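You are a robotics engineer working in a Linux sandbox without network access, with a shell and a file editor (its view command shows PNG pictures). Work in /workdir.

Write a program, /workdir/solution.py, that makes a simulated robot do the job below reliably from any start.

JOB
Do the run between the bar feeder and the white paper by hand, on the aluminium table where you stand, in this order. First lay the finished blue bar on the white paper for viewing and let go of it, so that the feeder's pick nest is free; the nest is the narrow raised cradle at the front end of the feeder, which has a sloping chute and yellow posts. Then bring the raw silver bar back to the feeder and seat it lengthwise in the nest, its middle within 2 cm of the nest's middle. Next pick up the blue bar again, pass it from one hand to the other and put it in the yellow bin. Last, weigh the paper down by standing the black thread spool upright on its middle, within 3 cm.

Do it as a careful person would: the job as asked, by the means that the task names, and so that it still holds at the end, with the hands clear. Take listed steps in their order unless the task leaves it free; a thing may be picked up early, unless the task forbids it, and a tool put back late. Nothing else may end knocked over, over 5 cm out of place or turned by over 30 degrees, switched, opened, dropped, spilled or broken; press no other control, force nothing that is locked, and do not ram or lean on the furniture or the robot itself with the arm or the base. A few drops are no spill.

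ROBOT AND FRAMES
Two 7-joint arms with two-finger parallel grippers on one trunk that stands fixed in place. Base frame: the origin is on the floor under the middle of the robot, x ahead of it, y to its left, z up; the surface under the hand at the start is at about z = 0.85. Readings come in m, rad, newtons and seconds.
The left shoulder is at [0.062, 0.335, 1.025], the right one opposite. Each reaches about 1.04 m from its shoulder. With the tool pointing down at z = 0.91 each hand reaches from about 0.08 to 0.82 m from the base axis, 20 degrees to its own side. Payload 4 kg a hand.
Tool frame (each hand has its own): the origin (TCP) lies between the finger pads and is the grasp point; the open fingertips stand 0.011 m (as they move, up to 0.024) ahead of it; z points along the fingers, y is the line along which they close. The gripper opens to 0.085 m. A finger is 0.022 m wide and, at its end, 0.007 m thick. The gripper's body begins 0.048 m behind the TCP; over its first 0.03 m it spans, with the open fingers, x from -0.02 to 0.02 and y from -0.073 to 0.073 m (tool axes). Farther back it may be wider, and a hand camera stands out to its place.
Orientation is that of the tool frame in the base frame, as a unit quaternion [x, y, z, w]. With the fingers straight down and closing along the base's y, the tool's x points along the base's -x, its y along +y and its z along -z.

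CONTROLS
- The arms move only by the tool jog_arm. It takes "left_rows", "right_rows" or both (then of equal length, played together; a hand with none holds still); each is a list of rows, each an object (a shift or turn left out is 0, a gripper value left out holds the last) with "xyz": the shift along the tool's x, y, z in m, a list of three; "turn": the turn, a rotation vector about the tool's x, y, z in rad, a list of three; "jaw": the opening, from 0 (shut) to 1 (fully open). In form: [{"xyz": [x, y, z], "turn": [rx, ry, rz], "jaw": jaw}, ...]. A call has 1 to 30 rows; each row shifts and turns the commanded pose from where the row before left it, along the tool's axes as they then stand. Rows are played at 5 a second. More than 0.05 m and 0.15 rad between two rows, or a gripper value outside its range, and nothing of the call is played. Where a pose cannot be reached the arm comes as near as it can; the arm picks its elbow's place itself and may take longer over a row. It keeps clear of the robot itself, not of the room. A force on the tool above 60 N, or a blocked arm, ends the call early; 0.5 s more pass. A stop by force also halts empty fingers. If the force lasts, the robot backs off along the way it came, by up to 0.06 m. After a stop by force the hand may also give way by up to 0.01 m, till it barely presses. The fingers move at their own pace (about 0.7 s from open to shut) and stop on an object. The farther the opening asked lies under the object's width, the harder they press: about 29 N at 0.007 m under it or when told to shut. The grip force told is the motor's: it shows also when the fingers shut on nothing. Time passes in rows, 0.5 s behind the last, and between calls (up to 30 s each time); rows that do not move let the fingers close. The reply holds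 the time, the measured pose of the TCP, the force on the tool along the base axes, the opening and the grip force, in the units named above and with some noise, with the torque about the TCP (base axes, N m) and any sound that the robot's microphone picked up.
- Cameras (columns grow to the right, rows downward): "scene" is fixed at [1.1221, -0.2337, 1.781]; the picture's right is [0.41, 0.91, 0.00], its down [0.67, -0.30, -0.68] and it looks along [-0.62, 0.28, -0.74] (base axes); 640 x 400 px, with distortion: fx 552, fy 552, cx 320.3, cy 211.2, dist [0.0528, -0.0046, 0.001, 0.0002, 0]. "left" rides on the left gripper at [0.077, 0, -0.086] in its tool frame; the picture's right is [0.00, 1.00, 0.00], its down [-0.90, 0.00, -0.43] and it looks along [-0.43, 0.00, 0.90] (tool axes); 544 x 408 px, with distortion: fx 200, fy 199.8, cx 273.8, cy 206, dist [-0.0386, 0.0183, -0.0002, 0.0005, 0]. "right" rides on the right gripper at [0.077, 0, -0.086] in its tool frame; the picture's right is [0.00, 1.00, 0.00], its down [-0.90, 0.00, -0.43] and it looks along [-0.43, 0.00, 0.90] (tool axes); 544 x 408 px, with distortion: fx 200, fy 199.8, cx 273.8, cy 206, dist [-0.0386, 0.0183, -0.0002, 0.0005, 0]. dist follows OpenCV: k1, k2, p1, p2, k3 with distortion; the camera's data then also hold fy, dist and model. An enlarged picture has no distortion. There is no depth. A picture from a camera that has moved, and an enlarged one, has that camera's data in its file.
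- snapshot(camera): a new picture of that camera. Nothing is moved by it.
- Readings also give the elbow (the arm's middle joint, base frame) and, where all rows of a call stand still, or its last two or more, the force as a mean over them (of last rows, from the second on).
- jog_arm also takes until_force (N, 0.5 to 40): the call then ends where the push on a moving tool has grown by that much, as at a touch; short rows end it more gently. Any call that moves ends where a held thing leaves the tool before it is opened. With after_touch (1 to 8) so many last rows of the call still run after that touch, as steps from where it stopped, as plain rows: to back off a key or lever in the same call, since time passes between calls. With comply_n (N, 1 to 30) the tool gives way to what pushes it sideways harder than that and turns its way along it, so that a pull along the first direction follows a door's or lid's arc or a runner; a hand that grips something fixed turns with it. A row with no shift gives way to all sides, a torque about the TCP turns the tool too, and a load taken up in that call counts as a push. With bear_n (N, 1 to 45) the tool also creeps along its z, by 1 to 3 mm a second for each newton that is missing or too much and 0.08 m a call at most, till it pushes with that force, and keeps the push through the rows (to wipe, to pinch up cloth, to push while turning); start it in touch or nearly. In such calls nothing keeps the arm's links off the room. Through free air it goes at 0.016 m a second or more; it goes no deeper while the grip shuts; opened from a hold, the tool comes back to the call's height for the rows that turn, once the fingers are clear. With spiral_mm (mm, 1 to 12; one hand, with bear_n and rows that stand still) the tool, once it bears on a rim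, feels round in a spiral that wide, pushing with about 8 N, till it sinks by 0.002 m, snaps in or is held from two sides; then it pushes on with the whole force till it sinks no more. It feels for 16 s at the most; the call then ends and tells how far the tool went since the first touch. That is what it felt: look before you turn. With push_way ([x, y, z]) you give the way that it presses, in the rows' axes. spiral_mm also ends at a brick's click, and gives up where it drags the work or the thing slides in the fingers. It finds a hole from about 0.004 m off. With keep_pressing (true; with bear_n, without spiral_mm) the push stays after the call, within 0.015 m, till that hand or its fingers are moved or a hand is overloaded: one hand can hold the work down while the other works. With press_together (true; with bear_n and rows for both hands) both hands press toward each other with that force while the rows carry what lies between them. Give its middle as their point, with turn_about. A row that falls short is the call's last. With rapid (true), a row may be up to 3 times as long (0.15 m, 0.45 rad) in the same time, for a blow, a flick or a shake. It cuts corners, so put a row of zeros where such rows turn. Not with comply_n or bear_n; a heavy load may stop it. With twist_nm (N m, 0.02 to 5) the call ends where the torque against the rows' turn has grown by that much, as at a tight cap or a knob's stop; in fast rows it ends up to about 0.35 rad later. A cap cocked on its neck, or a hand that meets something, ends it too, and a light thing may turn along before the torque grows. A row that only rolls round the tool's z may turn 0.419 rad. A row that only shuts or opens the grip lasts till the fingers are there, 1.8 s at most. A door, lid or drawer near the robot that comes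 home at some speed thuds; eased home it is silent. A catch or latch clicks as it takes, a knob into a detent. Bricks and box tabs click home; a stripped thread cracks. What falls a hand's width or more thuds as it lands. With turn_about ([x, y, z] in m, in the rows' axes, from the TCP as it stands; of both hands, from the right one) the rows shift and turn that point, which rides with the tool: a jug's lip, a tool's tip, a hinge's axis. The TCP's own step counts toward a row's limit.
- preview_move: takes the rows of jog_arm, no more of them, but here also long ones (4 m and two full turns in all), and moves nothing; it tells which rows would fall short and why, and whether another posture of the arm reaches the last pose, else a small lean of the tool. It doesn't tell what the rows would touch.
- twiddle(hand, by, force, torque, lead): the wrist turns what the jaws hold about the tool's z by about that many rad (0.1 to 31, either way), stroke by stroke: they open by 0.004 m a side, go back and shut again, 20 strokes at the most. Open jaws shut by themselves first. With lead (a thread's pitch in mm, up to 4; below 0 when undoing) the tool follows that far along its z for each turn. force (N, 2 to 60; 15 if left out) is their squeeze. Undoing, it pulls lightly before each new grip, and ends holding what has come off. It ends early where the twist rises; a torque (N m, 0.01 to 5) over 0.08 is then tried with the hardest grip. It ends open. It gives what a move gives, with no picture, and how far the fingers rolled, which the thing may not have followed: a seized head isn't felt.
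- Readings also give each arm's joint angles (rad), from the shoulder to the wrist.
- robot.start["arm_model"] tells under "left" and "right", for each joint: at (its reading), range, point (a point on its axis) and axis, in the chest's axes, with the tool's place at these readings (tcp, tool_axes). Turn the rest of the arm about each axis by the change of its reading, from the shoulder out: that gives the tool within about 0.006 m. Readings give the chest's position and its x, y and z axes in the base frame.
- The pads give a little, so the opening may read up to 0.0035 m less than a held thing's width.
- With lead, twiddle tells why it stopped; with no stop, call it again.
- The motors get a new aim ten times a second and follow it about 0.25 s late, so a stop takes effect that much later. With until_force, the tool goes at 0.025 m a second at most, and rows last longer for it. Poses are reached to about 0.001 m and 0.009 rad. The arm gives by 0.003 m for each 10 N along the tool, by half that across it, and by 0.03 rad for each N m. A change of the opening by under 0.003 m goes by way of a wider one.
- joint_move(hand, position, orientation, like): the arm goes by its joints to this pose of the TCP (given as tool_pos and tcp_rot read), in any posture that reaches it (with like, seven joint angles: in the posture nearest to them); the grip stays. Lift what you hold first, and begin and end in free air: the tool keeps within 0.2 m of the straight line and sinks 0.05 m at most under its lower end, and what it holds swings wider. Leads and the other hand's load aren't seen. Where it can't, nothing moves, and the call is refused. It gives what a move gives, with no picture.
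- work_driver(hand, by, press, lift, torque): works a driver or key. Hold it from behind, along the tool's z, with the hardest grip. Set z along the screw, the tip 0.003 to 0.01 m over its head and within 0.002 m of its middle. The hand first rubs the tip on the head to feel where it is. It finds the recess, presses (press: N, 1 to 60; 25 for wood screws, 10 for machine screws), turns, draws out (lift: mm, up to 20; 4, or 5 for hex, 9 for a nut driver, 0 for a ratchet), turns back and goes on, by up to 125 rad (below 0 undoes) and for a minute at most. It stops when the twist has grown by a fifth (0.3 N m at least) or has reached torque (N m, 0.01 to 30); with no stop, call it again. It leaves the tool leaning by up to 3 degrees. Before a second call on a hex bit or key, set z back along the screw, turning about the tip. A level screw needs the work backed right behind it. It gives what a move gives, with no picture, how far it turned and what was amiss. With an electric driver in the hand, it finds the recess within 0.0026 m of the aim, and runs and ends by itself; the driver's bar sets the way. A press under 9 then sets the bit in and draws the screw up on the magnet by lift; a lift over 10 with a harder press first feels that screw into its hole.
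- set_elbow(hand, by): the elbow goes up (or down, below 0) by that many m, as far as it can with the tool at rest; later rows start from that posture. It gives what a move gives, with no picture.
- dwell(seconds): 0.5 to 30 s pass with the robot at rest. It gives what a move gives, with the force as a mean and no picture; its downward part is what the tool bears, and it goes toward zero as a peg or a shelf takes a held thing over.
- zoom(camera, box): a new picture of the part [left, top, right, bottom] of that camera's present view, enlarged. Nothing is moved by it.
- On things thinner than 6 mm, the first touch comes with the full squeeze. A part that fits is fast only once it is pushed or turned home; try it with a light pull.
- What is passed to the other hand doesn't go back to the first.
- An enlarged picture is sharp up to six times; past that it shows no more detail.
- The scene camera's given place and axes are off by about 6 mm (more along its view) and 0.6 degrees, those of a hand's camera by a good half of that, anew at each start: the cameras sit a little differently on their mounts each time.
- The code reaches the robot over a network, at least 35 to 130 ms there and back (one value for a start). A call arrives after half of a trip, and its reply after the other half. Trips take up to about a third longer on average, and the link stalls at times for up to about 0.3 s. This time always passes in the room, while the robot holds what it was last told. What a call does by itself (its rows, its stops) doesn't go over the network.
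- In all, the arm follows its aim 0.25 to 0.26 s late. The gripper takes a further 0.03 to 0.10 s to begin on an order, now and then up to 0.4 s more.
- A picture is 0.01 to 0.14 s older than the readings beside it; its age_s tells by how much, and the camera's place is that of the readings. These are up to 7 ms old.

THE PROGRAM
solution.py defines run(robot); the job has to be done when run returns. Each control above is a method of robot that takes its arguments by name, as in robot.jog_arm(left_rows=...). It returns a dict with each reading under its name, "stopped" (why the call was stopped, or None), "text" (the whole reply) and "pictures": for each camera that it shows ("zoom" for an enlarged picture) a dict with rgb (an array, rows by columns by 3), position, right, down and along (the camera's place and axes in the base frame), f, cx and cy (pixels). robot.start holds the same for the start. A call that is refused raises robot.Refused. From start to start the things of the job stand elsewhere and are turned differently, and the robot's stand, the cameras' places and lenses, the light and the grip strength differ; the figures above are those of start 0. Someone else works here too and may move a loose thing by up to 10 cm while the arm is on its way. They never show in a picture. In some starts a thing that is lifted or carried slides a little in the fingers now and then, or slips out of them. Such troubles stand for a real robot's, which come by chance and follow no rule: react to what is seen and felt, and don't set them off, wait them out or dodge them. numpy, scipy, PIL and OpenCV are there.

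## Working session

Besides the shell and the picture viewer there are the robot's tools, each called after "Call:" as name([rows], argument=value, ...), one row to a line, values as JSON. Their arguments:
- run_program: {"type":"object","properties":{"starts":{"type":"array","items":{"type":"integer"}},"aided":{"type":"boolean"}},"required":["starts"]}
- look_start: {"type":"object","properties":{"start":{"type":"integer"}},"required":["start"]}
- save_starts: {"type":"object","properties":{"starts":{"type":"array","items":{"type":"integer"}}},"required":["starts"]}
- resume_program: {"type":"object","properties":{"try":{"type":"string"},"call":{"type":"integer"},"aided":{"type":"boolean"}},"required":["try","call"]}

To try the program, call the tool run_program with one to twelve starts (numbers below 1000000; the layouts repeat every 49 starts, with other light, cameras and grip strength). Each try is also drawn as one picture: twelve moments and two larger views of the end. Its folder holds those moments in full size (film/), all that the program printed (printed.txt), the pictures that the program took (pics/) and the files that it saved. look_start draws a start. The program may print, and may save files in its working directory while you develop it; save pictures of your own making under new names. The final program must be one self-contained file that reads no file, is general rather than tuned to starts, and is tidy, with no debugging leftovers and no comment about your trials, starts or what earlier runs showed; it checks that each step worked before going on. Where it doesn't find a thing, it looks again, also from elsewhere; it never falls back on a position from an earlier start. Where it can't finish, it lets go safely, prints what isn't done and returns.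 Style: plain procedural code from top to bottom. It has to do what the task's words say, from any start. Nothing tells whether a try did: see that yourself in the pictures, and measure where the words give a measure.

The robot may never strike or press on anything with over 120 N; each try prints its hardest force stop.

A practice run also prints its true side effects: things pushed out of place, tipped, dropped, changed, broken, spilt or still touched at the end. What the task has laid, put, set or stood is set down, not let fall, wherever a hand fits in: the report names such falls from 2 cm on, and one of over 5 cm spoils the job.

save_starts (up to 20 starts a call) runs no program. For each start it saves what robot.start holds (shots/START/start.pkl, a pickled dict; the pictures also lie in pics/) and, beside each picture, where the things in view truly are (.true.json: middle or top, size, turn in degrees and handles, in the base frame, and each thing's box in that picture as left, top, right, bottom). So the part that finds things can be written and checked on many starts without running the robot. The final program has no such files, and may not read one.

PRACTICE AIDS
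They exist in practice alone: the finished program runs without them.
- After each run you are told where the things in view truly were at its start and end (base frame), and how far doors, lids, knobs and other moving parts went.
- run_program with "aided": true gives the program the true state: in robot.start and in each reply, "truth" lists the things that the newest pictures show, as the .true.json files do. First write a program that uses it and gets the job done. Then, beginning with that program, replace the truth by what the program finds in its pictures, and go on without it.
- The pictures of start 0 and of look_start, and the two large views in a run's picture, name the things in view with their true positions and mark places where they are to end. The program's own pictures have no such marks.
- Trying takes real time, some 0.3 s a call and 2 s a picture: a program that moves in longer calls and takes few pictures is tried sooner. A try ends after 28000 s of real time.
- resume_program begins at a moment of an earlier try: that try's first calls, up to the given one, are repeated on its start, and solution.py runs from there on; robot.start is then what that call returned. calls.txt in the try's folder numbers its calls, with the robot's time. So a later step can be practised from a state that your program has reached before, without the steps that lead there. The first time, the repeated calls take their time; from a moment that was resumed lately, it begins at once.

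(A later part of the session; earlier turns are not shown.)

```bash
cd /workdir; cat src/a_base.py
```

```text
"""Blue bar to the paper, raw bar into the nest, blue bar by handover to the bin, spool on the paper.

Poses are 4 x 4 matrices in the base frame. Shapes are written in millimetres and used in metres.
A solid is (pose, half sizes, corner radius); the hand is a set of balls.
"""
import heapq
import itertools

import cv2
import numpy as np
from scipy.optimize import least_squares
from scipy.spatial.transform import Rotation

MM = 0.001
TABLE = 0.85
UP = np.array([0.0, 0.0, 1.0])
DOWN = np.diag([1.0, -1.0, -1.0])
FULL_OPENING = 0.085
PINCH = np.array([0.0, 0.0, 0.014])  # where the fingertips hold a bar, in the tool frame
WRIST_BACK, UPPER_ARM, FOREARM = 0.3095, 0.4208, 0.3143
OTHER = {"left": "right", "right": "left"}
SHOULDER = {"left": np.array([0.062, 0.335, 1.025]), "right": np.array([0.062, -0.335, 1.025])}

BAR = np.array([52.5, 12.5, 12.5]) * MM
PAPER = np.array([108.0, 139.7, 0.0]) * MM
SPOOL_RADIUS = {"black spool": 35.5 * MM, "white spool": 28.5 * MM}
SPOOL_HEIGHT = 90 * MM
BIN_FLOOR, BIN_DEPTH = 4 * MM, 121 * MM
NEST_HEIGHT = 76 * MM
NEST_SLOPE = np.radians(38)

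# For each thing to be carried: its width, the openings to take and to leave it with, and how far over it to wait.
WIDTH = {"blue bar": 0.025, "raw bar": 0.025, "black spool": 0.071}
OPENINGS = {"blue bar": (0.033, 0.041, 0.052), "raw bar": (0.033, 0.041, 0.052), "black spool": (FULL_OPENING,)}
RELEASE = {"blue bar": 0.04, "raw bar": 0.04, "black spool": FULL_OPENING}
HOVER = {"blue bar": 0.05, "raw bar": 0.05, "black spool": 0.075}
LIFT = 0.045

# Feeder parts as (x0, x1, y0, y1, z0, z1) from the middle of a seated bar; x runs along the nest.
FEEDER_LEVEL = {
    "end stop": (-65, -54.5, -19.5, 16, -76, 24.5),
    "beam": (-65, 195, -25, 22, -76, -35),
    "web": (-54, 195, -8, 18, -35, -20),
    "near rail": (35, 51, 22, 228, -76, -58),
    "far rail": (185, 201, 22, 228, -76, -58),
    "near strut": (43, 53, 133, 149, -58, 112),
    "near post": (37, 47, 196, 216, -58, 125),
    "far post": (189, 199, 196, 216, -58, 125),
    "near post head": (37, 47, 188, 226, 125, 184),
    "far post head": (189, 199, 188, 226, 125, 184),
    "cover": (196, 480, -25, 44, -76, 40.5),
    "room wall": (-900, 900, 311, 400, -900, 900),
    "side desk": (-300, 900, -1500, -940, -900, 250),
}
TABLE_TOP = (-450, 500, -890, 311, -76, 400)
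# The same for the parts that follow the slope: y runs up the chute, z stands out of it.
FEEDER_SLOPED = {
    "floor": (-54, 195, -17.7, 12.7, -19, -12.7),
    "flap": (-54, -19.4, 13, 33, -17, -12.9),
    "near lip": (-54, -19.4, -17.6, -12.6, -12.7, 3.6),
    "far lip": (17, 180, -17.6, -12.6, -12.7, 3.6),
    "ram": (180, 196, -12, 12, -12, 11),
    "chute": (53.5, 182.5, 13, 252, -19, -12.7),
    "near chute wall": (53.5, 63, 16, 252, -12.7, 10.8),
    "far chute wall": (173, 182.5, 16, 252, -12.7, 10.8),
    "near sensor": (-41.5, -31.5, -39, -17.6, -7.5, 2.5),
    "far sensor": (132, 142, -39, -17.6, -7.5, 2.5),
}
# The bin, from the middle of its base; its low front is at +x.
BIN_PARTS = {
    "back": (-117.5, -110, -75, 75, 0, 125),
    "back lip": (-117.5, -101, -75, 75, 105, 125),
    "front": (109, 116, -75, 75, 0, 80),
    "one corner": (112, 117.5, 61, 75, 0, 125),
    "other corner": (112, 117.5, -75, -61, 0, 125),
    "one side": (-117.5, 117.5, 71, 75, 0, 125),
    "other side": (-117.5, 117.5, -75, -71, 0, 125),
    "one foot": (-117.5, 117.5, 68.5, 75, 0, 70),
    "other foot": (-117.5, 117.5, -75, -68.5, 0, 70),
}
# A hand as an obstacle to the other, in its tool frame.
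HAND_PARTS = {
    "fingers": (-11.5, 11.5, -42, 42, -25, 24),
    "links": (-20, 20, -73, 73, -100, -18),
    "body": (-46, 46, -46, 46, -350, -55),
    "camera": (-56, 101, -48, 48, -165, -72),
}


class Trouble(Exception):
    """Something didn't go as planned; the step may be tried again."""


# ---------------------------------------------------------------- geometry

def make_pose(position=(0.0, 0.0, 0.0), rotation=None):
    position = np.asarray(position, float)
    rotation = np.eye(3) if rotation is None else rotation
    pose = np.zeros(np.broadcast_shapes(position.shape[:-1], rotation.shape[:-2]) + (4, 4))
    pose[..., :3, :3], pose[..., :3, 3], pose[..., 3, 3] = rotation, position, 1.0
    return pose


def turn(vector):
    return Rotation.from_rotvec(np.reshape(vector, (-1, 3))).as_matrix().reshape(np.shape(vector) + (3,))


def about(axis, angle):
    return turn(np.multiply.outer(angle, np.eye(3)["xyz".index(axis)]))


def unit(vector):
    return vector / np.maximum(np.linalg.norm(vector, axis=-1, keepdims=True), 1e-12)


def wrap(angle):
    return (angle + np.pi) % (2 * np.pi) - np.pi


def grid(*values):
    return [axis.ravel().astype(float) for axis in np.meshgrid(*values, indexing="ij")]


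def flat_pose(x, y, z, yaw):
    return make_pose(np.stack(np.broadcast_arrays(x, y, z), -1), about("z", yaw))


def yaw_of(pose):
    return np.arctan2(pose[..., 1, 0], pose[..., 0, 0])


def shifted(pose, shift):
    pose = pose.copy()
    pose[..., :3, 3] += shift
    return pose


def apply(pose, points):
    return points @ np.swapaxes(pose[..., :3, :3], -1, -2) + pose[..., None, :3, 3]


def corners(half):
    return np.array(list(itertools.product((-1, 1), repeat=3))) * half


def ring(radius, height, count=24):
    angle = np.arange(count) * 2 * np.pi / count
    return np.column_stack([radius * np.cos(angle), radius * np.sin(angle), np.full(count, height)])


def part_solids(pose, parts):
    limits = [np.reshape(part, (3, 2)) * MM for part in parts]
    return [(pose @ make_pose(box.mean(1)), (box[:, 1] - box[:, 0]) / 2, 0.0) for box in limits]


def seat_of(feeder):
    return feeder @ make_pose(rotation=about("x", NEST_SLOPE))


def resting_height(name):
    return SPOOL_HEIGHT / 2 if name in SPOOL_RADIUS else BAR[2]


def solids_of(name, pose):
    if name == "feeder":
        return part_solids(pose, FEEDER_LEVEL.values()) + part_solids(seat_of(pose), FEEDER_SLOPED.values())
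    if name == "bin":
        return part_solids(pose, BIN_PARTS.values())
    if name in SPOOL_RADIUS:
        thread = (pose @ make_pose([0, 0, -5 * MM]), np.array([0, 0, SPOOL_HEIGHT / 2 - 5 * MM]), SPOOL_RADIUS[name])
        return [thread, (pose, np.array([0, 0, SPOOL_HEIGHT / 2]), 14 * MM)]
    return [] if name == "paper" else [(pose, BAR, 0.0)]


TABLE_SOLID = (make_pose([1.0, 0.0, TABLE - 0.5]), np.array([2.0, 2.0, 0.5]), 0.0)


def obstacles(world, without=None):
    """The solids of all that stands on the table."""
    return [solid for name, pose in world["things"].items() if name != without for solid in solids_of(name, pose)]


def over_table(world, points, margin):
    pose, half, _ = part_solids(world["things"]["feeder"], [TABLE_TOP])[0]
    return np.all(np.abs((points - pose[:3, 3]) @ pose[:3, :2]) < half[:2] - margin, -1)


def distance_to(solid, points):
    """From each of a list of points to the solid; zero or less inside it."""
    pose, half, radius = solid
    local = pose[:3, :3].T.astype(np.float32) @ (points - pose[:3, 3].astype(np.float32)).T
    x, y, z = np.maximum(np.abs(local) - half[:, None].astype(np.float32), 0)
    return np.sqrt(np.maximum(np.sqrt(x * x + y * y) - radius, 0) ** 2 + z * z)


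def clearance(poses, balls, solids):
    """The least gap, up to 40 mm, between the solids and the balls carried to each of a list of poses."""
    gap = np.full(len(poses), 40 * MM)
    for first in range(0, len(poses), 300):
        points = apply(poses[first:first + 300], balls[:, :3]).reshape(-1, 3).astype(np.float32)
        middle, spread = points.mean(0, keepdims=True), np.linalg.norm(points - points.mean(0), axis=1).max()
        for solid in solids:
            if distance_to(solid, middle)[0] < spread + 0.09:
                near = (distance_to(solid, points).reshape(-1, len(balls)) - balls[:, 3]).min(1)
                gap[first:first + 300] = np.minimum(gap[first:first + 300], near)
    return gap


def hidden(eye, points, solids, slack=1.5 * MM):
    """Which points have one of the solids between them and the eye."""
    blocked = np.zeros(len(points), bool)
    length = np.linalg.norm(points - eye, axis=1)
    for pose, half, radius in solids:
        size = half + [0.9 * radius, 0.9 * radius, 0] - 0.2 * MM
        origin = (eye - pose[:3, 3]) @ pose[:3, :3]
        way = unit(points - eye) @ pose[:3, :3] + 1e-12
        first, second = (-size - origin) / way, (size - origin) / way
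        enter, leave = np.minimum(first, second).max(1), np.maximum(first, second).min(1)
        blocked |= (enter < leave) & (enter > 0) & (enter < length - slack)
    return blocked


# ---------------------------------------------------------------- the hand and the arm

def fingertip(opening):
    """How far the fingertips stand ahead of the TCP; they swing on links 57.5 mm long."""
    return np.sqrt(0.0575 ** 2 - (opening / 2 - 0.0055) ** 2) - 0.033


def hand_balls(opening):
    """The hand as rows of (x, y, z, radius) in the tool frame."""
    inner, tip = opening / 2 / MM, fingertip(opening) / MM
    driver = np.interp(inner, [0, 21, 42.5], [-62, -71, -87])
    bones = [((-7.5, -2.5, 2.5, 7.5), (inner + 3.75, tip - 3.5), (inner + 3.75, tip - 34), 7, 3.75),
             ((-3.5, 3.5), (inner + 10, tip - 11), (inner + 10, tip - 40), 5, 4),
             ((-6, 6), (inner + 23, tip - 50), (60, driver), 5, 8),
             ((-12.5, 0, 12.5), (inner + 7, tip - 47), (13, -74), 5, 7),
             ((-8, 8), (9, -57), (9, -57), 1, 12),
             ((0,), (19, -76), (19, -95), 2, 23)]
    balls = [(x, side * y, z, radius) for xs, first, last, count, radius in bones
             for x in xs for side in (-1, 1) for y, z in np.linspace(first, last, count)]
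    balls += [(0, 0, z, 39) for z in (-120, -145, -170)] + [(0, 0, z, 48) for z in range(-200, -331, -32)]
    balls += [(80, 0, -95, 21), (55, 0, -112, 9), (-38, 0, -90, 18), (-38, 0, -106, 18)]
    balls += [(57, y, -147, 16) for y in (-32, -11, 11, 32)]
    return np.array(balls) * MM


def body_balls(name):
    """A bar or spool as balls in its own frame."""
    if name in SPOOL_RADIUS:
        points = np.vstack([ring(SPOOL_RADIUS[name] - 8 * MM, z * MM, 14) for z in (-37, -17, 3, 25)])
        return np.column_stack([points, np.full(len(points), 8 * MM)])
    x, y, z = grid(np.linspace(-47.5, 47.5, 12), (-7.5, 7.5), (-7.5, 7.5))
    return np.column_stack([x, y, z, np.full(len(x), 5)]) * MM


def swing_of(axis):
    """The shortest turn from straight down to this direction, as a rotation vector."""
    return unit(np.cross(-UP, axis)) * np.arccos(np.clip(-axis[..., 2:], -1, 1))


def wrist_of(poses):
    return poses[..., :3, 3] - WRIST_BACK * poses[..., :3, 2]


def bearing_of(hand, poses):
    way = poses[..., :3, 3] - SHOULDER[hand]
    return np.arctan2(way[..., 1], way[..., 0])


def twist_of(hand, poses):
    """The tool's roll, zero with the camera turned away from the shoulder; the last joint ends near pi."""
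    level = np.swapaxes(turn(swing_of(poses[..., :3, 2])), -1, -2) @ poses[..., :3, :3]
    return wrap(yaw_of(level) - bearing_of(hand, poses))


def strain(hand, poses):
    """Zero for easy poses, growing toward the arm's limits, infinite beyond them."""
    way = wrist_of(poses) - SHOULDER[hand]
    span = np.linalg.norm(way, axis=-1, keepdims=True)
    along = np.clip((span ** 2 + UPPER_ARM ** 2 - FOREARM ** 2) / (2 * span), 0, UPPER_ARM)
    raised = unit(UP - unit(way) * unit(way)[..., 2:])
    elbow = unit(way) * along + raised * np.sqrt(UPPER_ARM ** 2 - along ** 2)
    bend = np.arccos(np.clip(np.sum(unit(way - elbow) * poses[..., :3, 2], -1), -1, 1))
    load = np.stack([(span[..., 0] - 0.69) / 0.038, (0.36 - span[..., 0]) / 0.07, (bend - 1.8) / 0.2,
                     (0.35 - bend) / 0.4, (np.abs(twist_of(hand, poses)) - 1.7) / 0.9,
                     (0.2 - wrist_of(poses)[..., 0]) / 0.1, (0.25 - np.hypot(way[..., 0], way[..., 1])) / 0.08,
                     (poses[..., 2, 2] + 0.5) / 0.5])
    return np.where(load.max(0) > 1, np.inf, np.sum(np.maximum(load, 0) ** 2, 0))


def leaning_pose(position, lean, heading=0.0):
    """The tool pointing down, then leant outward along the heading, with the camera on top."""
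    return make_pose(position, about("z", heading) @ about("y", -lean) @ DOWN)


def path_between(hand, first, last, step, step_turn):
    """Poses along a straight line, eased at both ends, that never roll the last joint through its end."""
    ends = np.array([first, last])
    swing = swing_of(ends[:, :3, 2])
    roll = twist_of(hand, ends) + bearing_of(hand, ends)
    size = max(np.linalg.norm(last[:3, 3] - first[:3, 3]) / step,
               (np.linalg.norm(swing[1] - swing[0]) + abs(roll[1] - roll[0])) / step_turn)
    pace = np.r_[0.4, np.ones(int(size)), 0.4] if size > 0.8 else np.ones(1)
    share = np.cumsum(pace) / pace.sum()
    rotation = turn(swing[0] + np.outer(share, swing[1] - swing[0])) @ about("z", roll[0] + share * (roll[1] - roll[0]))
    return make_pose(first[:3, 3] + np.outer(share, last[:3, 3] - first[:3, 3]), rotation @ DOWN)


def path_through(hand, poses, step=0.04, step_turn=0.12):
    legs = [(first, last) for first, last in zip(poses, poses[1:]) if not np.allclose(first, last)] or [poses[-2:]]
    return np.concatenate([path_between(hand, first, last, step, step_turn) for first, last in legs])


def tool_pose(world, hand):
    reply = world["reply"]
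    return make_pose(reply[hand + "_tool_pos"], Rotation.from_quat(reply[hand + "_tcp_rot"]).as_matrix())


def opening_of(world, hand):
    return float(np.clip(world["reply"][hand + "_opening"], 0, FULL_OPENING))


def held_pose(world, hand):
    return tool_pose(world, hand) @ np.linalg.inv(world["held"][hand][1])


def load_balls(world, hand):
    """The hand with what it holds."""
    balls = hand_balls(opening_of(world, hand))
    if hand in world["held"]:
        name, grip = world["held"][hand]
        body = body_balls(name)
        balls = np.vstack([balls, np.column_stack([apply(np.linalg.inv(grip), body[:, :3]), body[:, 3]])])
    return balls


# ---------------------------------------------------------------- pictures

def camera_pose(world, camera):
    if camera in SHOULDER:
        return tool_pose(world, camera) @ world["mount"][camera]
    picture = world["robot"].start["pictures"][camera]
    axes = np.column_stack([picture["right"], picture["down"], picture["along"]])
    return make_pose(picture["position"], Rotation.from_matrix(axes).as_matrix())


def project(view, points):
    local = (points - view["pose"][:3, 3]) @ view["pose"][:3, :3]
    return local[..., :2] / np.maximum(local[..., 2:], 1e-3) * view["f"] + view["centre"]


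def rays(view, pixels):
    flat = (np.asarray(pixels, float) - view["centre"]) / view["f"]
    return unit(np.concatenate([flat, np.ones_like(flat[..., :1])], -1) @ view["pose"][:3, :3].T)


def at_height(view, pixels, height):
    way, eye = rays(view, pixels), view["pose"][:3, 3]
    return eye + way * (height - eye[2]) / np.minimum(way[..., 2:], -1e-3)


def make_view(world, camera, picture, show_load=False):
    """A picture without distortion, with the camera's pose and a mask of what the hands leave free."""
    rgb = np.ascontiguousarray(picture["rgb"], np.uint8)
    height, width = rgb.shape[:2]
    free = np.ones((height, width), np.uint8)
    if picture.get("dist") is not None:
        lens = np.array([[picture["f"], 0, picture["cx"]], [0, picture["fy"], picture["cy"]], [0, 0, 1]], float)
        ideal = lens.copy()
        ideal[1, 1] = picture["f"]
        maps = cv2.initUndistortRectifyMap(lens, np.array(picture["dist"], float), None, ideal, (width, height),
                                           cv2.CV_32FC1)
        rgb = cv2.remap(rgb, *maps, cv2.INTER_CUBIC, borderMode=cv2.BORDER_REPLICATE)
        free = cv2.remap(free, *maps, cv2.INTER_NEAREST)
    view = {"camera": camera, "rgb": rgb, "f": float(picture["f"]), "centre": np.array([picture["cx"], picture["cy"]]),
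            "pose": camera_pose(world, camera), "maps": {}}
    pixels = np.stack(np.meshgrid(np.arange(1.5, width, 4), np.arange(1.5, height, 4)), -1)
    way = rays(view, pixels).astype(np.float32)
    for hand in SHOULDER:
        balls = hand_balls(opening_of(world, hand)) if show_load else load_balls(world, hand)
        offset = apply(tool_pose(world, hand), balls[:, :3]) - view["pose"][:3, 3]
        span, radius = np.linalg.norm(offset, axis=1), balls[:, 3] + 2 * MM
        keep = (span > radius + 0.01) & ((hand != camera) | (balls[:, 2] > -0.08))
        covered = (way @ unit(offset[keep]).T.astype(np.float32) > np.sqrt(1 - (radius / span)[keep] ** 2)).any(-1)
        free[cv2.resize(covered.astype(np.uint8), (width, height), interpolation=cv2.INTER_NEAREST) > 0] = 0
    view["free"] = cv2.erode(free, np.ones((5, 5), np.uint8), borderValue=0)
    return view


def wide_view(world, camera):
    return make_view(world, camera, world["robot"].snapshot(camera=camera)["pictures"][camera])


def close_view(world, hand, point, radius, show_load=False):
    """An enlarged picture of the ball of this radius round the point."""
    lens = world["robot"].start["pictures"][hand]
    height, width = lens["rgb"].shape[:2]
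    camera = {"pose": camera_pose(world, hand), "f": lens["f"], "centre": np.array([lens["cx"], lens["cy"]])}
    half = lens["f"] * radius / np.linalg.norm(point - camera["pose"][:3, 3])
    half = np.clip(half, height / 12, height / 2) * np.array([width / height, 1])
    middle = np.clip(project(camera, point), half, np.array([width, height]) - half)
    box = [int(round(value)) for value in (*(middle - half), *(middle + half))]
    return make_view(world, hand, world["robot"].zoom(camera=hand, box=box)["pictures"]["zoom"], show_load)


def new_world(robot):
    """What the program knows: the last readings, the poses of things, which of them are measured, and the grips."""
    mount = make_pose([0.077, 0.0, -0.086], about("y", np.radians(-25.5)) @ about("z", np.pi / 2))
    return {"robot": robot, "reply": robot.start, "mount": {hand: mount for hand in SHOULDER},
            "things": {}, "measured": set(), "held": {}, "passed": False}
```

```bash
cd /workdir; cat src/b_fit.py
```

```text
# ---------------------------------------------------------------- fitting shapes to pictures

def colour_mask(view, colour):
    """Where the picture has this colour, as 0 or 1."""
    if colour not in view["maps"]:
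        smooth = cv2.GaussianBlur(view["rgb"], (0, 0), 0.7)
        hue, strength, light = cv2.split(cv2.cvtColor(smooth, cv2.COLOR_RGB2HSV))
        mask = {"blue": (hue > 94) & (hue < 120) & (strength > 95) & (light > 25),
                "yellow": (hue > 16) & (hue < 34) & (strength > 140) & (light > 50),
                "red": ((hue < 7) | (hue > 172)) & (strength > 125) & (light > 60),
                "black": (light < 62) & ((strength < 110) | (light < 25))}[colour]
        view["maps"][colour] = (mask & (view["free"] > 0)).astype(np.float32)
    return view["maps"][colour]


def edge_field(rgb, free):
    """Edge direction as (cos, sin) of the doubled angle, near 1 long on any clear edge whatever its contrast."""
    smooth = cv2.GaussianBlur(rgb.astype(np.float32), (0, 0), 0.9)
    across, down = cv2.Sobel(smooth, -1, 1, 0, scale=0.125), cv2.Sobel(smooth, -1, 0, 1, scale=0.125)
    field = np.dstack([(across ** 2 - down ** 2).mean(2), 2 * (across * down).mean(2)])
    power = np.linalg.norm(field, axis=2)
    noise = 12 * np.median(power[free > 0]) + 0.5 if free.any() else 1.0
    level = 0.5 * (cv2.dilate(power, np.ones((5, 5), np.uint8)) + power) + noise
    return (field * (free / level)[..., None]).astype(np.float32)


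def edge_map(view, blur):
    """The view's edge field, spread over about 2 ** blur pixels."""
    if ("edges", blur) not in view["maps"]:
        view["maps"]["edges", blur] = (cv2.GaussianBlur(edge_map(view, 0), (0, 0), 2 ** (blur - 1)) if blur
                                       else edge_field(view["rgb"], view["free"]))
    return view["maps"]["edges", blur]


def read_map(view, image, points):
    """The image's values where the points, an array of (poses, samples, 3), fall in the view; 0 outside."""
    pixels = np.clip(project(view, points), -9, 9999).astype(np.float32)
    return np.concatenate([cv2.remap(image, pixels[first:first + 30000], None, cv2.INTER_LINEAR)
                           for first in range(0, len(pixels), 30000)])


def box_edges(half, centre=np.eye(4)):
    points = apply(centre, corners(half))
    return [(points[i], points[j]) for i, j in itertools.combinations(range(8), 2) if i ^ j in (1, 2, 4)]


def edge_samples(segments, spacing):
    """Points along the segments, and the direction of the edge at each."""
    points, directions = [], []
    for first, last in segments:
        count = int(np.clip(round(np.linalg.norm(last - first) / spacing), 1, 24))
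        points += [first + (last - first) * (index + 0.5) / count for index in range(count)]
        directions += [unit(last - first)] * count
    return np.array(points), np.array(directions)


def loop_edges(points):
    return list(zip(points, np.roll(points, 1, 0)))


def rectangle(half_x, half_y, height):
    return np.array([(x * half_x, y * half_y, height) for x, y in ((-1, -1), (1, -1), (1, 1), (-1, 1))])


def outline_of(name):
    """The edges by which the thing is recognised, in its own frame."""
    if name == "feeder":
        level = [FEEDER_LEVEL[part] for part in ("end stop", "near rail", "near post", "cover")]
        solids = part_solids(np.eye(4), level) + part_solids(seat_of(np.eye(4)), FEEDER_SLOPED.values())
        return edge_samples([edge for pose, half, _ in solids for edge in box_edges(half, pose)], 7 * MM)
    if name == "paper":
        return edge_samples(loop_edges(rectangle(*PAPER)), 10 * MM)
    if name == "bin":
        rim, floor = loop_edges(rectangle(116.5, 74, 125) * MM), loop_edges(rectangle(110.5, 68.5, 4) * MM)
        front = np.array([(114, -60, 76), (114, 60, 76)]) * MM
        return edge_samples([rim[0], rim[1], rim[3], front] + floor, 8 * MM)
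    if name == "blue bar":
        return edge_samples(box_edges(BAR - 0.6 * MM), 4 * MM)
    holes = [ring(5.5 * MM, BAR[2], 16) + [x * MM, 0, 0] for x in (-15, 15)]
    loops = [rectangle(BAR[0], BAR[1], 11.1 * MM)] + holes
    return edge_samples([edge for loop in loops for edge in loop_edges(loop)], 4 * MM)


def edge_score(views, outline, pose, solids, trials, blur=0.0):
    """For each trial pose near this pose, the mean agreement of the outline's visible part with the edges."""
    points, directions = outline
    total, count = np.zeros(len(trials)), 0
    for view in views:
        eye, placed = view["pose"][:3, 3], apply(pose, points)
        seen = (read_map(view, view["free"], placed[None])[0] > 0) & ~hidden(eye, placed, solids)
        if seen.sum() < 8:
            continue
        way = unit(project(view, apply(pose, points + directions * MM)[seen]) - project(view, placed[seen]))
        normal = np.column_stack([way[:, 1] ** 2 - way[:, 0] ** 2, -2 * way[:, 0] * way[:, 1]])
        spread = blur * view["f"] / np.linalg.norm(placed[seen].mean(0) - eye)
        field = edge_map(view, int(np.clip(round(np.log2(max(2 * spread, 1))), 0, 5)))
        total += np.sum(read_map(view, field, apply(trials, points[seen])) * normal, (1, 2))
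        count += seen.sum()
    return total / max(count, 30)


def fit_edges(views, outline, pose, solids_at, doubt, rounds=14):
    """The pose near this one that best meets the edges, and its score.

    The doubt is how far to search, along and about the pose's own axes; a zero holds that freedom.
    """
    random = np.random.default_rng(0)
    doubt = np.array(doubt, float)
    spread = np.diag(doubt ** 2)
    for _ in range(rounds):
        steps = random.multivariate_normal(np.zeros(6), spread, 240) * (doubt > 0)
        steps[0] = 0
        trials = pose @ make_pose(steps[:, :3], turn(steps[:, 3:]))
        blur = 0.3 * np.sqrt(np.trace(spread[:3, :3]) / np.count_nonzero(doubt[:3]))
        best = steps[np.argsort(-edge_score(views, outline, pose, solids_at(pose), trials, blur))[:16]]
        pose = pose @ make_pose(best[:, :3].mean(0), turn(best[:, 3:].mean(0)))
        spread = 0.3 * spread + 0.8 * np.cov(best.T)
    return pose, edge_score(views, outline, pose, solids_at(pose), pose[None])[0]


def fit_thing(world, name, views, starts, doubt):
    """The best edge fit from any of the start poses, and its score."""
    others, outline = obstacles(world, without=name), outline_of(name)
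    own = (lambda at: []) if name == "bin" else (lambda at: solids_of(name, at))
    return max((fit_edges(views, outline, start, lambda at: others + own(at), doubt) for start in starts),
               key=lambda fit: fit[1])


def in_plane(shift, yaw):
    return [shift, shift, 0, 0, 0, yaw]


def mount_error(views, mount):
    """How a hand camera really sits, from where it sees the pads of the fully open fingers."""
    inner, outer, tip, root = 42.5, 50, 11, -26.5
    lines = [((11, inner, root), (11, inner, tip - 4)), ((11, outer, root), (11, outer, tip - 4)),
             ((-11, inner, root), (-11, inner, tip - 4)), ((-7, inner, tip), (7, inner, tip)),
             ((11, inner, root), (11, outer, root))]
    segments = [apply(np.linalg.inv(mount), np.array(line) * [MM, side * MM, MM]) for line in lines for side in (-1, 1)]
    whole = [dict(view, pose=np.eye(4), free=np.ones_like(view["free"]), maps={}) for view in views]
    seen, score = fit_edges(whole, edge_samples(segments, 1.5 * MM), np.eye(4), lambda at: [], [3 * MM] * 3 + [0] * 3)
    return np.linalg.inv(seen) if score > 0.3 else np.eye(4)


COMPASS = ring(1.0, 0.0, 32)[:, :2]


def silhouette(view, colour, point, radius, solids):
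    """How far the blob of this colour round the point reaches each way, and where it may go on unseen."""
    mask = np.zeros_like(view["free"])
    scale = view["f"] / np.linalg.norm(point - view["pose"][:3, 3])
    cv2.circle(mask, np.clip(project(view, point), -9999, 9999).astype(int).tolist(), int(radius * scale), 1, -1)
    speck = np.ones((max(1, int(2 * MM * scale)) | 1,) * 2, np.uint8)
    whole = cv2.morphologyEx(colour_mask(view, colour).astype(np.uint8), cv2.MORPH_OPEN, speck)
    _, labels = cv2.connectedComponents(whole)
    areas = np.bincount(labels[(mask > 0) & (whole > 0)], minlength=1)
    if areas.max() < 12:
        return None
    rows, columns = np.nonzero(np.isin(labels, np.flatnonzero(areas > 0.2 * areas.max())))
    pixels = np.column_stack([columns, rows])
    hull = cv2.convexHull(pixels.astype(np.int32))[:, 0]
    ends = hull[np.argmax(hull @ COMPASS.T, 0)]
    cut = cv2.erode(view["free"], np.ones((7, 7), np.uint8), borderValue=0)[ends[:, 1], ends[:, 0]] == 0
    eye = view["pose"][:3, 3]
    cut |= hidden(eye, eye + rays(view, ends + 3 * COMPASS) * view["f"] / scale, solids, slack=0.03)
    return {"view": view, "reach": np.sum(ends * COMPASS, 1) + 0.3, "cut": cut, "middle": pixels.mean(0), "scale": scale}


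def hull_gaps(blobs, points):
    """By how many millimetres the points' picture reaches beyond each blob, each way."""
    gaps = []
    for blob in blobs:
        gap = ((project(blob["view"], points) @ COMPASS.T).max(0) - blob["reach"]) / blob["scale"] / MM
        gaps.append(np.where(blob["cut"], np.minimum(gap, 0), gap))
    return np.concatenate(gaps)


def fit_hull(blobs, points, starts, freedoms, grain=1.0):
    """The best of the poses, reached from the starts, that give the points these silhouettes, and its misfit in mm."""
    def moved(start, values):
        step = np.zeros(6)
        step[freedoms] = values
        return start @ make_pose(step[:3] * 0.05, turn(step[3:]))

    fits = []
    for start in starts:
        result = least_squares(lambda values: hull_gaps(blobs, apply(moved(start, values), points)),
                               np.zeros(len(freedoms)), loss="soft_l1", f_scale=grain, max_nfev=30)
        fits.append((result.cost, moved(start, result.x), np.percentile(np.abs(result.fun), 70)))
    return min(fits, key=lambda fit: fit[0])[1:]


def crossing_of(blobs, height):
    """Where the lines of sight to the blobs meet, drawn weakly toward this height."""
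    matrix, target = 0.002 * np.outer(UP, UP), 0.002 * height * UP
    for blob in blobs:
        way = rays(blob["view"], blob["middle"])
        across = np.eye(3) - np.outer(way, way)
        matrix, target = matrix + across, target + across @ blob["view"]["pose"][:3, 3]
    return np.linalg.solve(matrix, target)


def blobs_in(views, colour, point, radius, solids=()):
    return [blob for blob in (silhouette(view, colour, point, radius, solids) for view in views) if blob]


def upright_bar(pose):
    """The same bar with its z through whichever long side faces most upward."""
    options = pose @ make_pose(rotation=about("x", np.arange(4) * np.pi / 2))
    return options[np.argmax(options[:, 2, 2])]


def lies_flat(pose):
    return abs(pose[2, 3] - TABLE - BAR[2]) < 4 * MM and abs(pose[2, 0]) < 0.1


def laid_flat(pose):
    return flat_pose(pose[0, 3], pose[1, 3], TABLE + BAR[2], yaw_of(pose))


def measure_blue_bar(world, views, guess):
    """One view tells how the bar has shifted on the face it lies on; several give any attitude."""
    blobs = blobs_in(views, "blue", guess[:3, 3], 0.07, obstacles(world, without="blue bar"))
    if len(blobs) < min(len(views), 2):
        return None
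    if len(views) == 1:
        pose, misfit = fit_hull(blobs, corners(BAR - 0.4 * MM), [guess], [0, 1, 5])
        return fit_thing(world, "blue bar", views, [pose], in_plane(0.7 * MM, 0.01))[0] if misfit < 2.0 else None
    yaw, rise, roll = grid(np.radians([0, 45, 90, 135]), np.radians([0, 75]), np.radians([0, 45]))
    starts = make_pose(crossing_of(blobs, guess[2, 3]), about("z", yaw) @ about("y", rise) @ about("x", roll))
    pose, misfit = fit_hull(blobs, corners(BAR - 0.4 * MM), starts, [0, 1, 2, 3, 4, 5])
    if misfit > 3.0:
        return None
    if lies_flat(pose):
        return fit_thing(world, "blue bar", views, [laid_flat(pose)], in_plane(MM, 0.02))[0]
    return upright_bar(fit_thing(world, "blue bar", views, [pose], [MM, MM, MM, 0.08, 0.02, 0.02])[0])


def measure_raw_bar(world, views, guess):
    starts = guess @ flat_pose(*grid(np.array([-8, 0, 8]) * MM, np.array([-5, 0, 5]) * MM), 0.0, 0.0)
    pose, score = fit_thing(world, "raw bar", views, starts, in_plane(2 * MM, 0.04))
    return pose if score > 0.3 else None


def measure_bin(world, views, guess):
    blobs = blobs_in(views, "yellow", guess[:3, 3] + 0.06 * UP, 0.08)
    if not blobs:
        return None
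    points = corners(np.array([116.5, 74, 62.5]) * MM) + 62.5 * MM * UP
    starts = flat_pose(*crossing_of(blobs, TABLE + 0.08)[:2], TABLE, np.radians([0, 45, 90, 135]))
    starts = np.array([guess, fit_hull(blobs, points, starts, [0, 1, 5], grain=3.0)[0]])
    starts = np.concatenate([starts, starts @ flat_pose(0.0, 0.0, 0.0, np.pi)])
    pose, score = fit_thing(world, "bin", views, starts, in_plane(3 * MM, 0.02))
    return pose if score > 0.3 else None


def measure_spool(world, views, guess):
    """A standing spool, by its red core."""
    blobs = blobs_in(views, "red", guess[:3, 3] + 0.043 * UP, 0.025)
    if not blobs:
        return None
    points = np.vstack([ring(13.6 * MM, 45 * MM), ring(13.6 * MM, 39 * MM)])
    start = flat_pose(*crossing_of(blobs, TABLE + 0.088)[:2], TABLE + SPOOL_HEIGHT / 2, 0.0)
    pose, misfit = fit_hull(blobs, points, [start], [0, 1])
    return pose if misfit < 1 + 3 / blobs[0]["scale"] / MM else None


def thread_of(views, pose):
    """Which spool stands here, by the share of black round its core."""
    points = pose[:3, 3] + ring(21 * MM, 36 * MM, 16)
    seen = sum(read_map(view, view["free"], points[None]).sum() for view in views)
    black = sum(read_map(view, colour_mask(view, "black"), points[None]).sum() for view in views)
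    return "black spool" if black > 0.25 * seen else "white spool"


def measure(world, name, views, guess):
    """The thing's pose as these close views show it near the guess; None if they don't show it there."""
    if name == "feeder":
        pose, score = fit_thing(world, name, views, [guess], in_plane(2.5 * MM, 0.01))
        return pose if score > 0.25 else None
    if name == "paper":
        pose, score = fit_thing(world, name, views, [guess], in_plane(4 * MM, 0.02))
        return pose if score > 0.35 else None
    if name in SPOOL_RADIUS:
        pose = measure_spool(world, views, guess)
        return pose if pose is not None and thread_of(views, pose) == name else None
    return {"blue bar": measure_blue_bar, "raw bar": measure_raw_bar, "bin": measure_bin}[name](world, views, guess)


def measure_in_hand(world, name, view, guess):
    """A held bar can only slide between the pads and swivel on them. None if the view doesn't show it."""
    if name == "blue bar":
        blobs = blobs_in([view], "blue", guess[:3, 3], 0.05)
        if not blobs:
            return None
        starts = [fit_hull(blobs, corners(BAR - 0.4 * MM), [guess], [0, 2, 4])[0]]
    else:
        slide, swivel = grid(np.arange(-16, 17, 8) * MM, np.radians([-12, 0, 12]))
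        starts = guess @ make_pose(np.outer(slide, [1, 0, 0]), about("y", swivel))
    pose, score = fit_thing(world, name, [view], starts, [2 * MM, 0, 1.5 * MM, 0, 0.04, 0])
    return pose if score > 0.2 else None


# ---------------------------------------------------------------- finding things on the table

def peaks_of(scores, points, apart, count):
    """The indices of the best-scoring points that lie apart from each other."""
    scores, found = scores.astype(float), []
    while len(found) < count and scores.max() > 0:
        found.append(int(np.argmax(scores)))
        scores[np.linalg.norm(points - points[found[-1]], axis=1) < apart] = 0
    return found


def colour_peaks(views, colour, size, heights, count):
    """Points over the table at which several views show a blob of this colour and about this size."""
    points = np.column_stack(grid(np.arange(0.2, 1.1, 0.006), np.arange(-0.8, 0.8, 0.006), TABLE + np.array(heights)))
    votes = np.zeros(len(points))
    for view in views:
        pixels = size * view["f"] / np.linalg.norm(view["pose"][:3, 3] - [0.6, 0.0, TABLE])
        near, far = (cv2.GaussianBlur(colour_mask(view, colour), (0, 0), pixels * k) for k in (0.5, 1.5))
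        votes += np.sqrt(np.clip(2 * read_map(view, near - 0.7 * far, points[:, None])[:, 0], 0, 1.5))
    return [(points[index], votes[index]) for index in peaks_of(votes, points, 2 * size, count)]


def rectangle_peaks(views, half, height, solids, count):
    """Poses at which the views show the edges of a level rectangle at this height, best first."""
    cell = max(0.002, half[0] / 27)
    x, y = np.meshgrid(np.arange(0.15, 1.1, cell), np.arange(-0.6, 0.75, cell))
    points = np.dstack([x, y, np.full_like(x, height)])
    field, weight = 0.0, 0.6
    for view in views:
        free = read_map(view, view["free"], points)
        coarse = points[::4, ::4]
        blocked = hidden(view["pose"][:3, 3], coarse.reshape(-1, 3), solids, slack=-0.01).reshape(coarse.shape[:2])
        free[cv2.resize(blocked.astype(np.float32), x.shape[::-1]) > 0] = 0
        sharp = min(1.0, view["f"] * cell / (view["pose"][2, 3] - height))
        field = field + sharp * edge_field(read_map(view, view["rgb"], points), free)
        weight = weight + sharp * free
    field = cv2.GaussianBlur((field / weight[..., None]).astype(np.float32), (0, 0), 1.2)
    reach = int(np.linalg.norm(half[:2]) / cell) + 2
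    ends = rectangle(half[0], half[1], 0.0)
    best, best_yaw = np.zeros(x.shape), np.zeros(x.shape)
    for yaw in np.arange(0, np.pi, 2.5 / reach):
        sides = []
        for index in range(4):
            first, last = ends[[index, (index + 1) % 4]] @ about("z", yaw).T / cell + reach
            line = np.zeros((2 * reach + 1,) * 2, np.uint8)
            cv2.line(line, np.rint(first[:2] * 16).astype(int).tolist(), np.rint(last[:2] * 16).astype(int).tolist(),
                     255, 1, cv2.LINE_AA, 4)
            facing = (field @ np.float32([-np.cos(2 * yaw), -np.sin(2 * yaw)])) * (-1) ** index
            sides.append(cv2.filter2D(facing, -1, (line / line.sum()).astype(np.float32)))
        score = np.mean(np.sqrt(np.maximum(sides, 0)), 0) ** 2
        best_yaw[score > best] = yaw
        best = np.maximum(best, score)
    points = points.reshape(-1, 3)
    return [(flat_pose(*points[index], best_yaw.flat[index]), best.flat[index])
            for index in peaks_of(best.ravel(), points, half[0], count)]


def feeder_guesses(world, views):
    """The yellow posts give the feeder's rough place for each way it may be turned; its edges tell which is right."""
    posts = np.array([(42, 206, z) for z in range(-50, 180, 45)] + [(194, y, 178) for y in (195, 206, 217)]) * MM
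    thin = []
    for view in views:
        yellow = colour_mask(view, "yellow")
        wide = cv2.dilate(cv2.morphologyEx(yellow, cv2.MORPH_OPEN, np.ones((25, 25))), np.ones((15, 15)))
        thin.append(cv2.GaussianBlur(cv2.dilate(yellow * (1 - wide), np.ones((3, 3))), (0, 0), 2))
    for yaw in sorted(np.radians(np.arange(-40, 41, 5)), key=abs):
        trials = flat_pose(*grid(np.arange(0.4, 1.1, 0.007), np.arange(-0.3, 0.7, 0.007)), TABLE + NEST_HEIGHT, yaw)
        votes = sum(read_map(view, mask, apply(trials, posts)).mean(1) for view, mask in zip(views, thin))
        for index in peaks_of(votes, trials[:, :3, 3], 0.02, 5):
            pose, score = fit_thing(world, "feeder", hand_views(views), [trials[index]], in_plane(8 * MM, 0.02))
            if score > 0.25:
                yield pose


def hand_views(views):
    return [view for view in views if view["camera"] != "scene"]


def guesses(world, name, views):
    """Rough poses at which these wide views may show the thing, the likeliest first."""
    if name == "feeder":
        return list(itertools.islice(feeder_guesses(world, views), 1))
    if name == "blue bar":
        found = [make_pose(point) for point, _ in colour_peaks(views, "blue", 0.025, [0.015, 0.04, 0.065, 0.09], 4)]
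    elif name == "bin":
        found = [make_pose(point - 0.06 * UP) for point, _ in colour_peaks(views, "yellow", 0.12, [0.06], 2)]
    elif name in SPOOL_RADIUS:
        peaks = colour_peaks(views, "red", 0.028, [0.088], 5)
        found = [measure_spool(world, hand_views(views), make_pose(point - 0.043 * UP))
                 for point, votes in peaks if votes > 0.3 * len(views)]
        found = [pose for pose in found if pose is not None and thread_of(hand_views(views), pose) == name]
    else:
        half, height = (PAPER, TABLE) if name == "paper" else (BAR, TABLE + 2 * BAR[2])
        peaks = rectangle_peaks(hand_views(views), half, height, obstacles(world, without=name), 8)
        found = [shifted(pose, -half[2] * UP) for pose, _ in peaks]
    return [pose for pose in found if over_table(world, pose[:3, 3], 0.0)][:3]
```

```bash
cd /workdir; cat src/c_plan.py
```

```text
# ---------------------------------------------------------------- planning

def tightness(gap):
    """The cost of coming this near to something."""
    cost = 3 * np.maximum(1 - gap / (10 * MM), 0) ** 2 + np.maximum(3.5 - gap / MM, 0) ** 2
    return np.where(gap < 0.5 * MM, np.inf, cost)


def hand_cost(poses, opening, solids):
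    """The same for the hand at these poses; its fingertips may come close to the table."""
    balls = hand_balls(opening)
    return tightness(np.minimum(clearance(poses, balls, solids), 5 * clearance(poses, balls, [TABLE_SOLID]) - 7 * MM))


def cheapest(costs, further):
    """Yields (total, index) for the possible options, best first; the further cost is worked out only as needed."""
    order, waiting = np.argsort(costs)[:min(np.isfinite(costs).sum(), 120000)], []
    for first in range(0, len(order), 600):
        some = order[first:first + 600]
        while waiting and waiting[0][0] <= costs[some[0]]:
            yield heapq.heappop(waiting)
        for option in zip(costs[some] + further(some), some):
            if np.isfinite(option[0]):
                heapq.heappush(waiting, option)
    yield from sorted(waiting)


def grips_of(name):
    """Ways to hold the thing from above, as tool poses in its frame, and their costs."""
    if name in SPOOL_RADIUS:
        pitch, height, back = grid(np.radians(np.arange(-60, 61, 7.5)), np.arange(0, 25, 6) * MM, [0, 5 * MM, 10 * MM])
        along, costs = 0 * pitch, (back / 0.012) ** 2 + ((height - 0.01) / 0.025) ** 2
    else:
        pitch, along, lift = grid(np.radians(np.arange(-60, 31, 7.5)), np.arange(-40, 41, 8) * MM,
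                                  np.arange(0, 10, 3) * MM)
        height = lift + (6.5 * np.cos(pitch) + 7.5 * np.abs(np.sin(pitch)) - 5.25) * MM
        back, costs = np.full(len(pitch), PINCH[2]), (along / 0.04) ** 2 + (lift / 0.006) ** 2
    grips = make_pose(np.column_stack([along, 0 * along, height]), about("y", pitch) @ DOWN)
    return grips @ make_pose(np.outer(-back, UP)), costs + 0.5 * pitch ** 2 + np.maximum(pitch, 0)


def faces_of(name, pose, slanted=False):
    """The poses in which the thing looks the same, and their costs; or poses a little off these, for tight spots."""
    if name in SPOOL_RADIUS:
        return pose @ make_pose(rotation=about("z", np.radians(np.arange(0, 360, 15)))), np.zeros(24)
    rolls = [side * roll for side in (-1, 1) for roll in (6, 11, 15, 18, 21)] if slanted else [0]
    quarter, roll, aside, flip = grid(range(4), np.radians(rolls), (0, 4, 8, 11) if slanted else [0], (0, np.pi))
    off = make_pose(np.outer(-np.sign(roll) * aside * MM, [0, 1, 0]), about("x", roll) @ about("z", flip))
    return pose @ make_pose(rotation=about("x", quarter * np.pi / 2)) @ off, 4 * np.abs(roll) + aside / 30


def goals_for(world, hand, name, place):
    """Poses in which the thing may be left at this place, and their costs."""
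    things, solids = world["things"], obstacles(world, name)
    height = resting_height(name)
    if place == "nest":
        along, flip = grid(np.array([3, 7, 11]) * MM, (0, np.pi))
        return seat_of(things["feeder"]) @ flat_pose(along, 1.6 * MM, 0.0, flip), (along / 0.012) ** 2
    if place == "clear spot":
        x, y, yaw = grid(np.arange(0.35, 0.8, 0.04), np.arange(-0.5, 0.5, 0.04), np.radians(np.arange(0, 360, 30)))
        goals = flat_pose(x, y, TABLE + height, bearing_of(hand, flat_pose(x, y, 0.0, 0 * x)) + yaw)
        points = goals[:, :3, 3].astype(np.float32)
        room = np.min([distance_to(solid, points) for solid in solids + [(things["paper"], PAPER, 0.0)]], 0)
        costs = np.maximum(0.16 - room, 0) * 20 + np.abs(np.sin(yaw)) + 3 * np.linalg.norm(
            points - tool_pose(world, hand)[:3, 3], axis=1)
        usable = (room > 0.07) & over_table(world, points, 0.08)
        return goals[usable], costs[usable]
    if place == "bin":
        spread, height = (np.arange(-60, 61, 15) * MM, np.arange(-36, 37, 6) * MM), height + BIN_FLOOR
    else:
        spread = ([0], [0]) if name in SPOOL_RADIUS else ([-0.03, 0, 0.03], [-0.05, 0, 0.05])
    x, y, yaw = grid(*spread, np.radians(np.arange(0, 360, 10)))
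    goals = things[place] @ flat_pose(x, y, height, yaw)
    costs = (x ** 2 + y ** 2) / 0.01 + tightness(clearance(goals, body_balls(name), solids) - 2 * MM)
    return goals[np.isfinite(costs)], costs[np.isfinite(costs)]


def placings(world, hand, name, place, grips, grip_costs):
    """Yields (cost, the grip's index, goal) wherever the hand can let go with one of these grips, best first."""
    goals, goal_costs = goals_for(world, hand, name, place)
    usable, solids = np.flatnonzero(np.isfinite(grip_costs)), obstacles(world, name)
    if len(usable) and len(goals):
        costs = np.ravel([grip_costs[index] + goal_costs + strain(hand, goals @ grips[index]) for index in usable])
        for cost, index in cheapest(costs, lambda some: hand_cost(
                goals[some % len(goals)] @ grips[usable[some // len(goals)]], RELEASE[name], solids)):
            yield cost, usable[index // len(goals)], goals[index % len(goals)]


def ways_out(world, hand, name, thing, grip, opening, depth=0.0):
    """The best straight shifts from this grip into the open, for the empty hand and with the load; or None."""
    solids, pose, shifts = obstacles(world, name), thing @ grip, []
    ways = unit(np.vstack([thing[:3, 2], UP, -pose[:3, 2], ring(1.0, 2.5, 8), ring(1.0, 1.0, 12), ring(1.0, 0.4, 12)]))
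    for loaded, length in ((False, max(HOVER[name], depth)), (True, max(LIFT, depth))):
        steps = make_pose(ways[:, None] * np.linspace(0, length, 14)[:, None]).reshape(-1, 4, 4)
        if loaded:
            body = clearance(steps @ thing, body_balls(name), solids + [TABLE_SOLID])
            cost = hand_cost(steps @ pose, WIDTH[name], solids) + tightness(body - min(body[0], 0) + 3 * MM)
        else:
            cost = hand_cost(steps @ pose, opening, solids + solids_of(name, thing))
        cost = (cost + strain(hand, steps @ pose) / 4).reshape(len(ways), -1).mean(1)
        cost += 0.3 * np.sign(np.arange(len(ways))) + 0.5 * (1 - ways[:, 2])
        if not np.isfinite(cost.min()):
            return None
        shifts.append(length * ways[np.argmin(cost)])
    return shifts


def workable_placing(world, hand, name, place, grips, grip_costs, accept=lambda index: True):
    """The best placing whose grip is accepted and that has ways in and out, as (cost, index, goal, shifts); or None."""
    chances, depth = {}, BIN_DEPTH + 0.015 if place == "bin" else 0.0
    for cost, index, goal in placings(world, hand, name, place, grips, grip_costs):
        if index not in chances:
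            chances[index] = 12 if accept(index) else 0
        if chances[index]:
            chances[index] -= 1
            shifts = ways_out(world, hand, name, goal, grips[index], RELEASE[name], depth)
            if shifts:
                return cost, index, goal, shifts
        if len(chances) > 60:
            break
    return None


def plan_pick(world, hand, name, place, slanted=False):
    """A pick from which the place can be reached, as (cost, tool pose, grip, opening, ways out); or None."""
    grips, grip_costs = grips_of(name)
    if place == "other hand":
        grip_costs = grip_costs + ((apply(grips, PINCH[None])[:, 0, 0] + 0.036) / 0.008) ** 2
    faces, face_costs = faces_of(name, world["things"][name], slanted)
    poses = faces[:, None] @ grips
    reach = face_costs[:, None] + grip_costs + strain(hand, poses)
    costs, usable = np.full((len(OPENINGS[name]),) + reach.shape, np.inf), np.isfinite(reach)
    for index, opening in enumerate(OPENINGS[name]):
        costs[index][usable] = reach[usable] + hand_cost(poses[usable], opening, obstacles(world))
    picks = {}

    def accept(index):
        opening, face = np.unravel_index(np.argmin(costs[..., index]), costs.shape[:2])
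        opening, thing = OPENINGS[name][opening], world["things"][name]
        shifts = ways_out(world, hand, name, thing, np.linalg.inv(thing) @ poses[face, index], opening)
        picks[index] = poses[face, index], grips[index], opening, shifts
        return shifts is not None

    place = "paper" if place == "other hand" else place
    placing = workable_placing(world, hand, name, place, grips, costs.min((0, 1)), accept)
    return placing and (placing[0], *picks[placing[1]])


def plan_handover(world, giver, taker, place):
    """The giver's pose and the bar's face and grip for the taker, such that the place can then be reached; or None."""
    name, held = world["held"][giver]
    grips, grip_costs = grips_of(name)
    faces, _ = faces_of(name, np.eye(4))
    takes = (np.linalg.inv(held) @ faces[:, None] @ grips).reshape(-1, 4, 4)
    solids = part_solids(np.eye(4), HAND_PARTS.values()) + solids_of(name, np.linalg.inv(held))
    gaps = [clearance(takes @ make_pose(-back * UP), hand_balls(OPENINGS[name][-1]), solids) for back in (0, 0.03, 0.06)]
    costs = np.tile(grip_costs, len(faces)) + tightness(np.min(gaps, 0) - 2 * MM)

    side = np.sign(SHOULDER[giver][1])
    lean, heading, twist = np.radians(grid((15, 30, 45, 60), (0, 30, 60, 90, 120), np.arange(-135, 136, 15)))
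    stands = leaning_pose([0.55, 0.0, TABLE + 0.15], lean, -side * heading) @ make_pose(rotation=about("z", twist))
    ease, turned = strain(giver, stands) + 0.3 * lean ** 2, np.zeros(len(takes), int)
    for index in np.flatnonzero(np.isfinite(costs)):
        poses = stands @ takes[index]
        apart = side * (wrist_of(stands) - wrist_of(poses))[:, 1]
        meeting = ease + strain(taker, poses) + 1 + poses[:, 2, 2] + (np.maximum(0.35 - apart, 0) / 0.1) ** 2
        costs[index], turned[index] = costs[index] + meeting.min(), np.argmin(meeting)
    costs = costs.reshape(len(faces), len(grips))
    placing = workable_placing(world, taker, name, place, grips, costs.min(0))
    if not placing:
        return None

    face, room = np.argmin(costs[:, placing[1]]), obstacles(world) + [TABLE_SOLID]
    index = face * len(grips) + placing[1]
    x, y, z = grid(np.arange(0.45, 0.66, 0.05), np.arange(-0.1, 0.16, 0.05), np.arange(0.09, 0.25, 0.03))
    poses = make_pose(np.column_stack([x, side * y, TABLE + z]), stands[turned[index], :3, :3])
    totals = 4 * z + np.hypot(x - 0.55, y) + tightness(clearance(poses, load_balls(world, giver), room) / 4)
    for back in (0, 0.07):
        meets = poses @ takes[index] @ make_pose(-back * UP)
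        totals += strain(taker, meets) + strain(giver, poses @ make_pose(-back * UP))
        totals += tightness(clearance(meets, hand_balls(FULL_OPENING), room) / 4)
    return (poses[np.argmin(totals)], faces[face], grips[placing[1]]) if np.isfinite(totals.min()) else None


def surroundings(world, hand):
    """All that this hand must keep clear of: the table, what stands on it, the other hand and its load."""
    other = OTHER[hand]
    solids = [TABLE_SOLID] + obstacles(world) + part_solids(tool_pose(world, other), HAND_PARTS.values())
    if other in world["held"]:
        solids += solids_of(world["held"][other][0], held_pose(world, other))
    return solids


def plan_route(world, hand, goal):
    """The corners of a short way to the pose that keeps clear of the surroundings."""
    start, balls, solids = tool_pose(world, hand), load_balls(world, hand), surroundings(world, hand)
    routes = [[goal]]
    for level, back in itertools.product(TABLE + np.array([0.08, 0.12, 0.17, 0.23, 0.3]), (0.0, 0.8)):
        first, last = (shifted(pose, max(level - pose[2, 3], 0) * (UP - back * pose[:3, 2] * [1, 1, 0]))
                       for pose in (start, goal))
        middle = leaning_pose([0.58, 0.6 * SHOULDER[hand][1], level], 0.3)
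        routes += [[first, goal], [last, goal], [first, last, goal], [first, middle, last, goal]]
        routes += [[first, goal @ make_pose(-0.08 * UP), goal], [start @ make_pose(-0.08 * UP), last, goal]]
    least = min(3 * MM, clearance(start[None], balls, solids)[0] - MM)
    options = []
    for route in routes:
        path = path_through(hand, [start] + route, 0.015, 0.06)
        gap = clearance(path, balls, solids)
        cost = 0.01 * len(path) + 0.1 * np.sum(np.maximum(1 - gap / 0.035, 0) ** 2)
        options.append(np.inf if gap.min() < least else cost + 0.03 * np.minimum(strain(hand, path), 10).sum())
    if not np.isfinite(min(options)):
        raise Trouble("no clear way for the arm")
    return routes[np.argmin(options)]


def plan_look(world, hand, point, way, distance):
    """A safe pose from which the hand's camera sees the point clear of the fingers, about along this way."""
    sights = unit(unit(np.array(way, float)) + np.vstack([np.zeros(3), ring(0.22, 0.0, 6), ring(0.45, 0.0, 6)]))
    solids = surroundings(world, hand)
    blocked = np.array([hidden(point - distance * sight, point[None], solids, slack=0.04)[0] for sight in sights])
    sight, farther, lean, heading, twist = grid(range(len(sights)), (1.0, 1.2, 1.45), np.radians(np.arange(0, 61, 10)),
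                                                np.radians(np.arange(-90, 91, 30)), np.radians([-50, -25, 0, 25, 50]))
    sight = sight.astype(int)
    poses = leaning_pose(np.zeros(3), lean, bearing_of(hand, make_pose(point)) + heading)
    poses = poses @ make_pose(rotation=about("z", twist))
    cameras = poses @ world["mount"][hand]
    poses[:, :3, 3] = point - (distance * farther)[:, None] * sights[sight] - cameras[:, :3, 3]
    aim = cameras[:, :3, :3] @ unit(np.array([0, -0.5 if hand in world["held"] else -0.3, 1]))
    off_aim = np.linalg.norm(aim - sights[sight], axis=1)
    costs = np.where(off_aim < 0.35, 8 * off_aim ** 2, np.inf) + strain(hand, poses) + 2 * (farther - 1)
    costs += 12 * np.sum((sights[sight] - sights[0]) ** 2, 1) + 5 * blocked[sight]
    costs += 0.15 * np.linalg.norm(poses[:, :3, :3] - tool_pose(world, hand)[:3, :3], axis=(1, 2))
    balls = load_balls(world, hand)
    for _, best in cheapest(costs, lambda some: tightness(clearance(poses[some], balls, solids) / 2 - 10 * MM)):
        return poses[best]
    raise Trouble("no place to look from")
```

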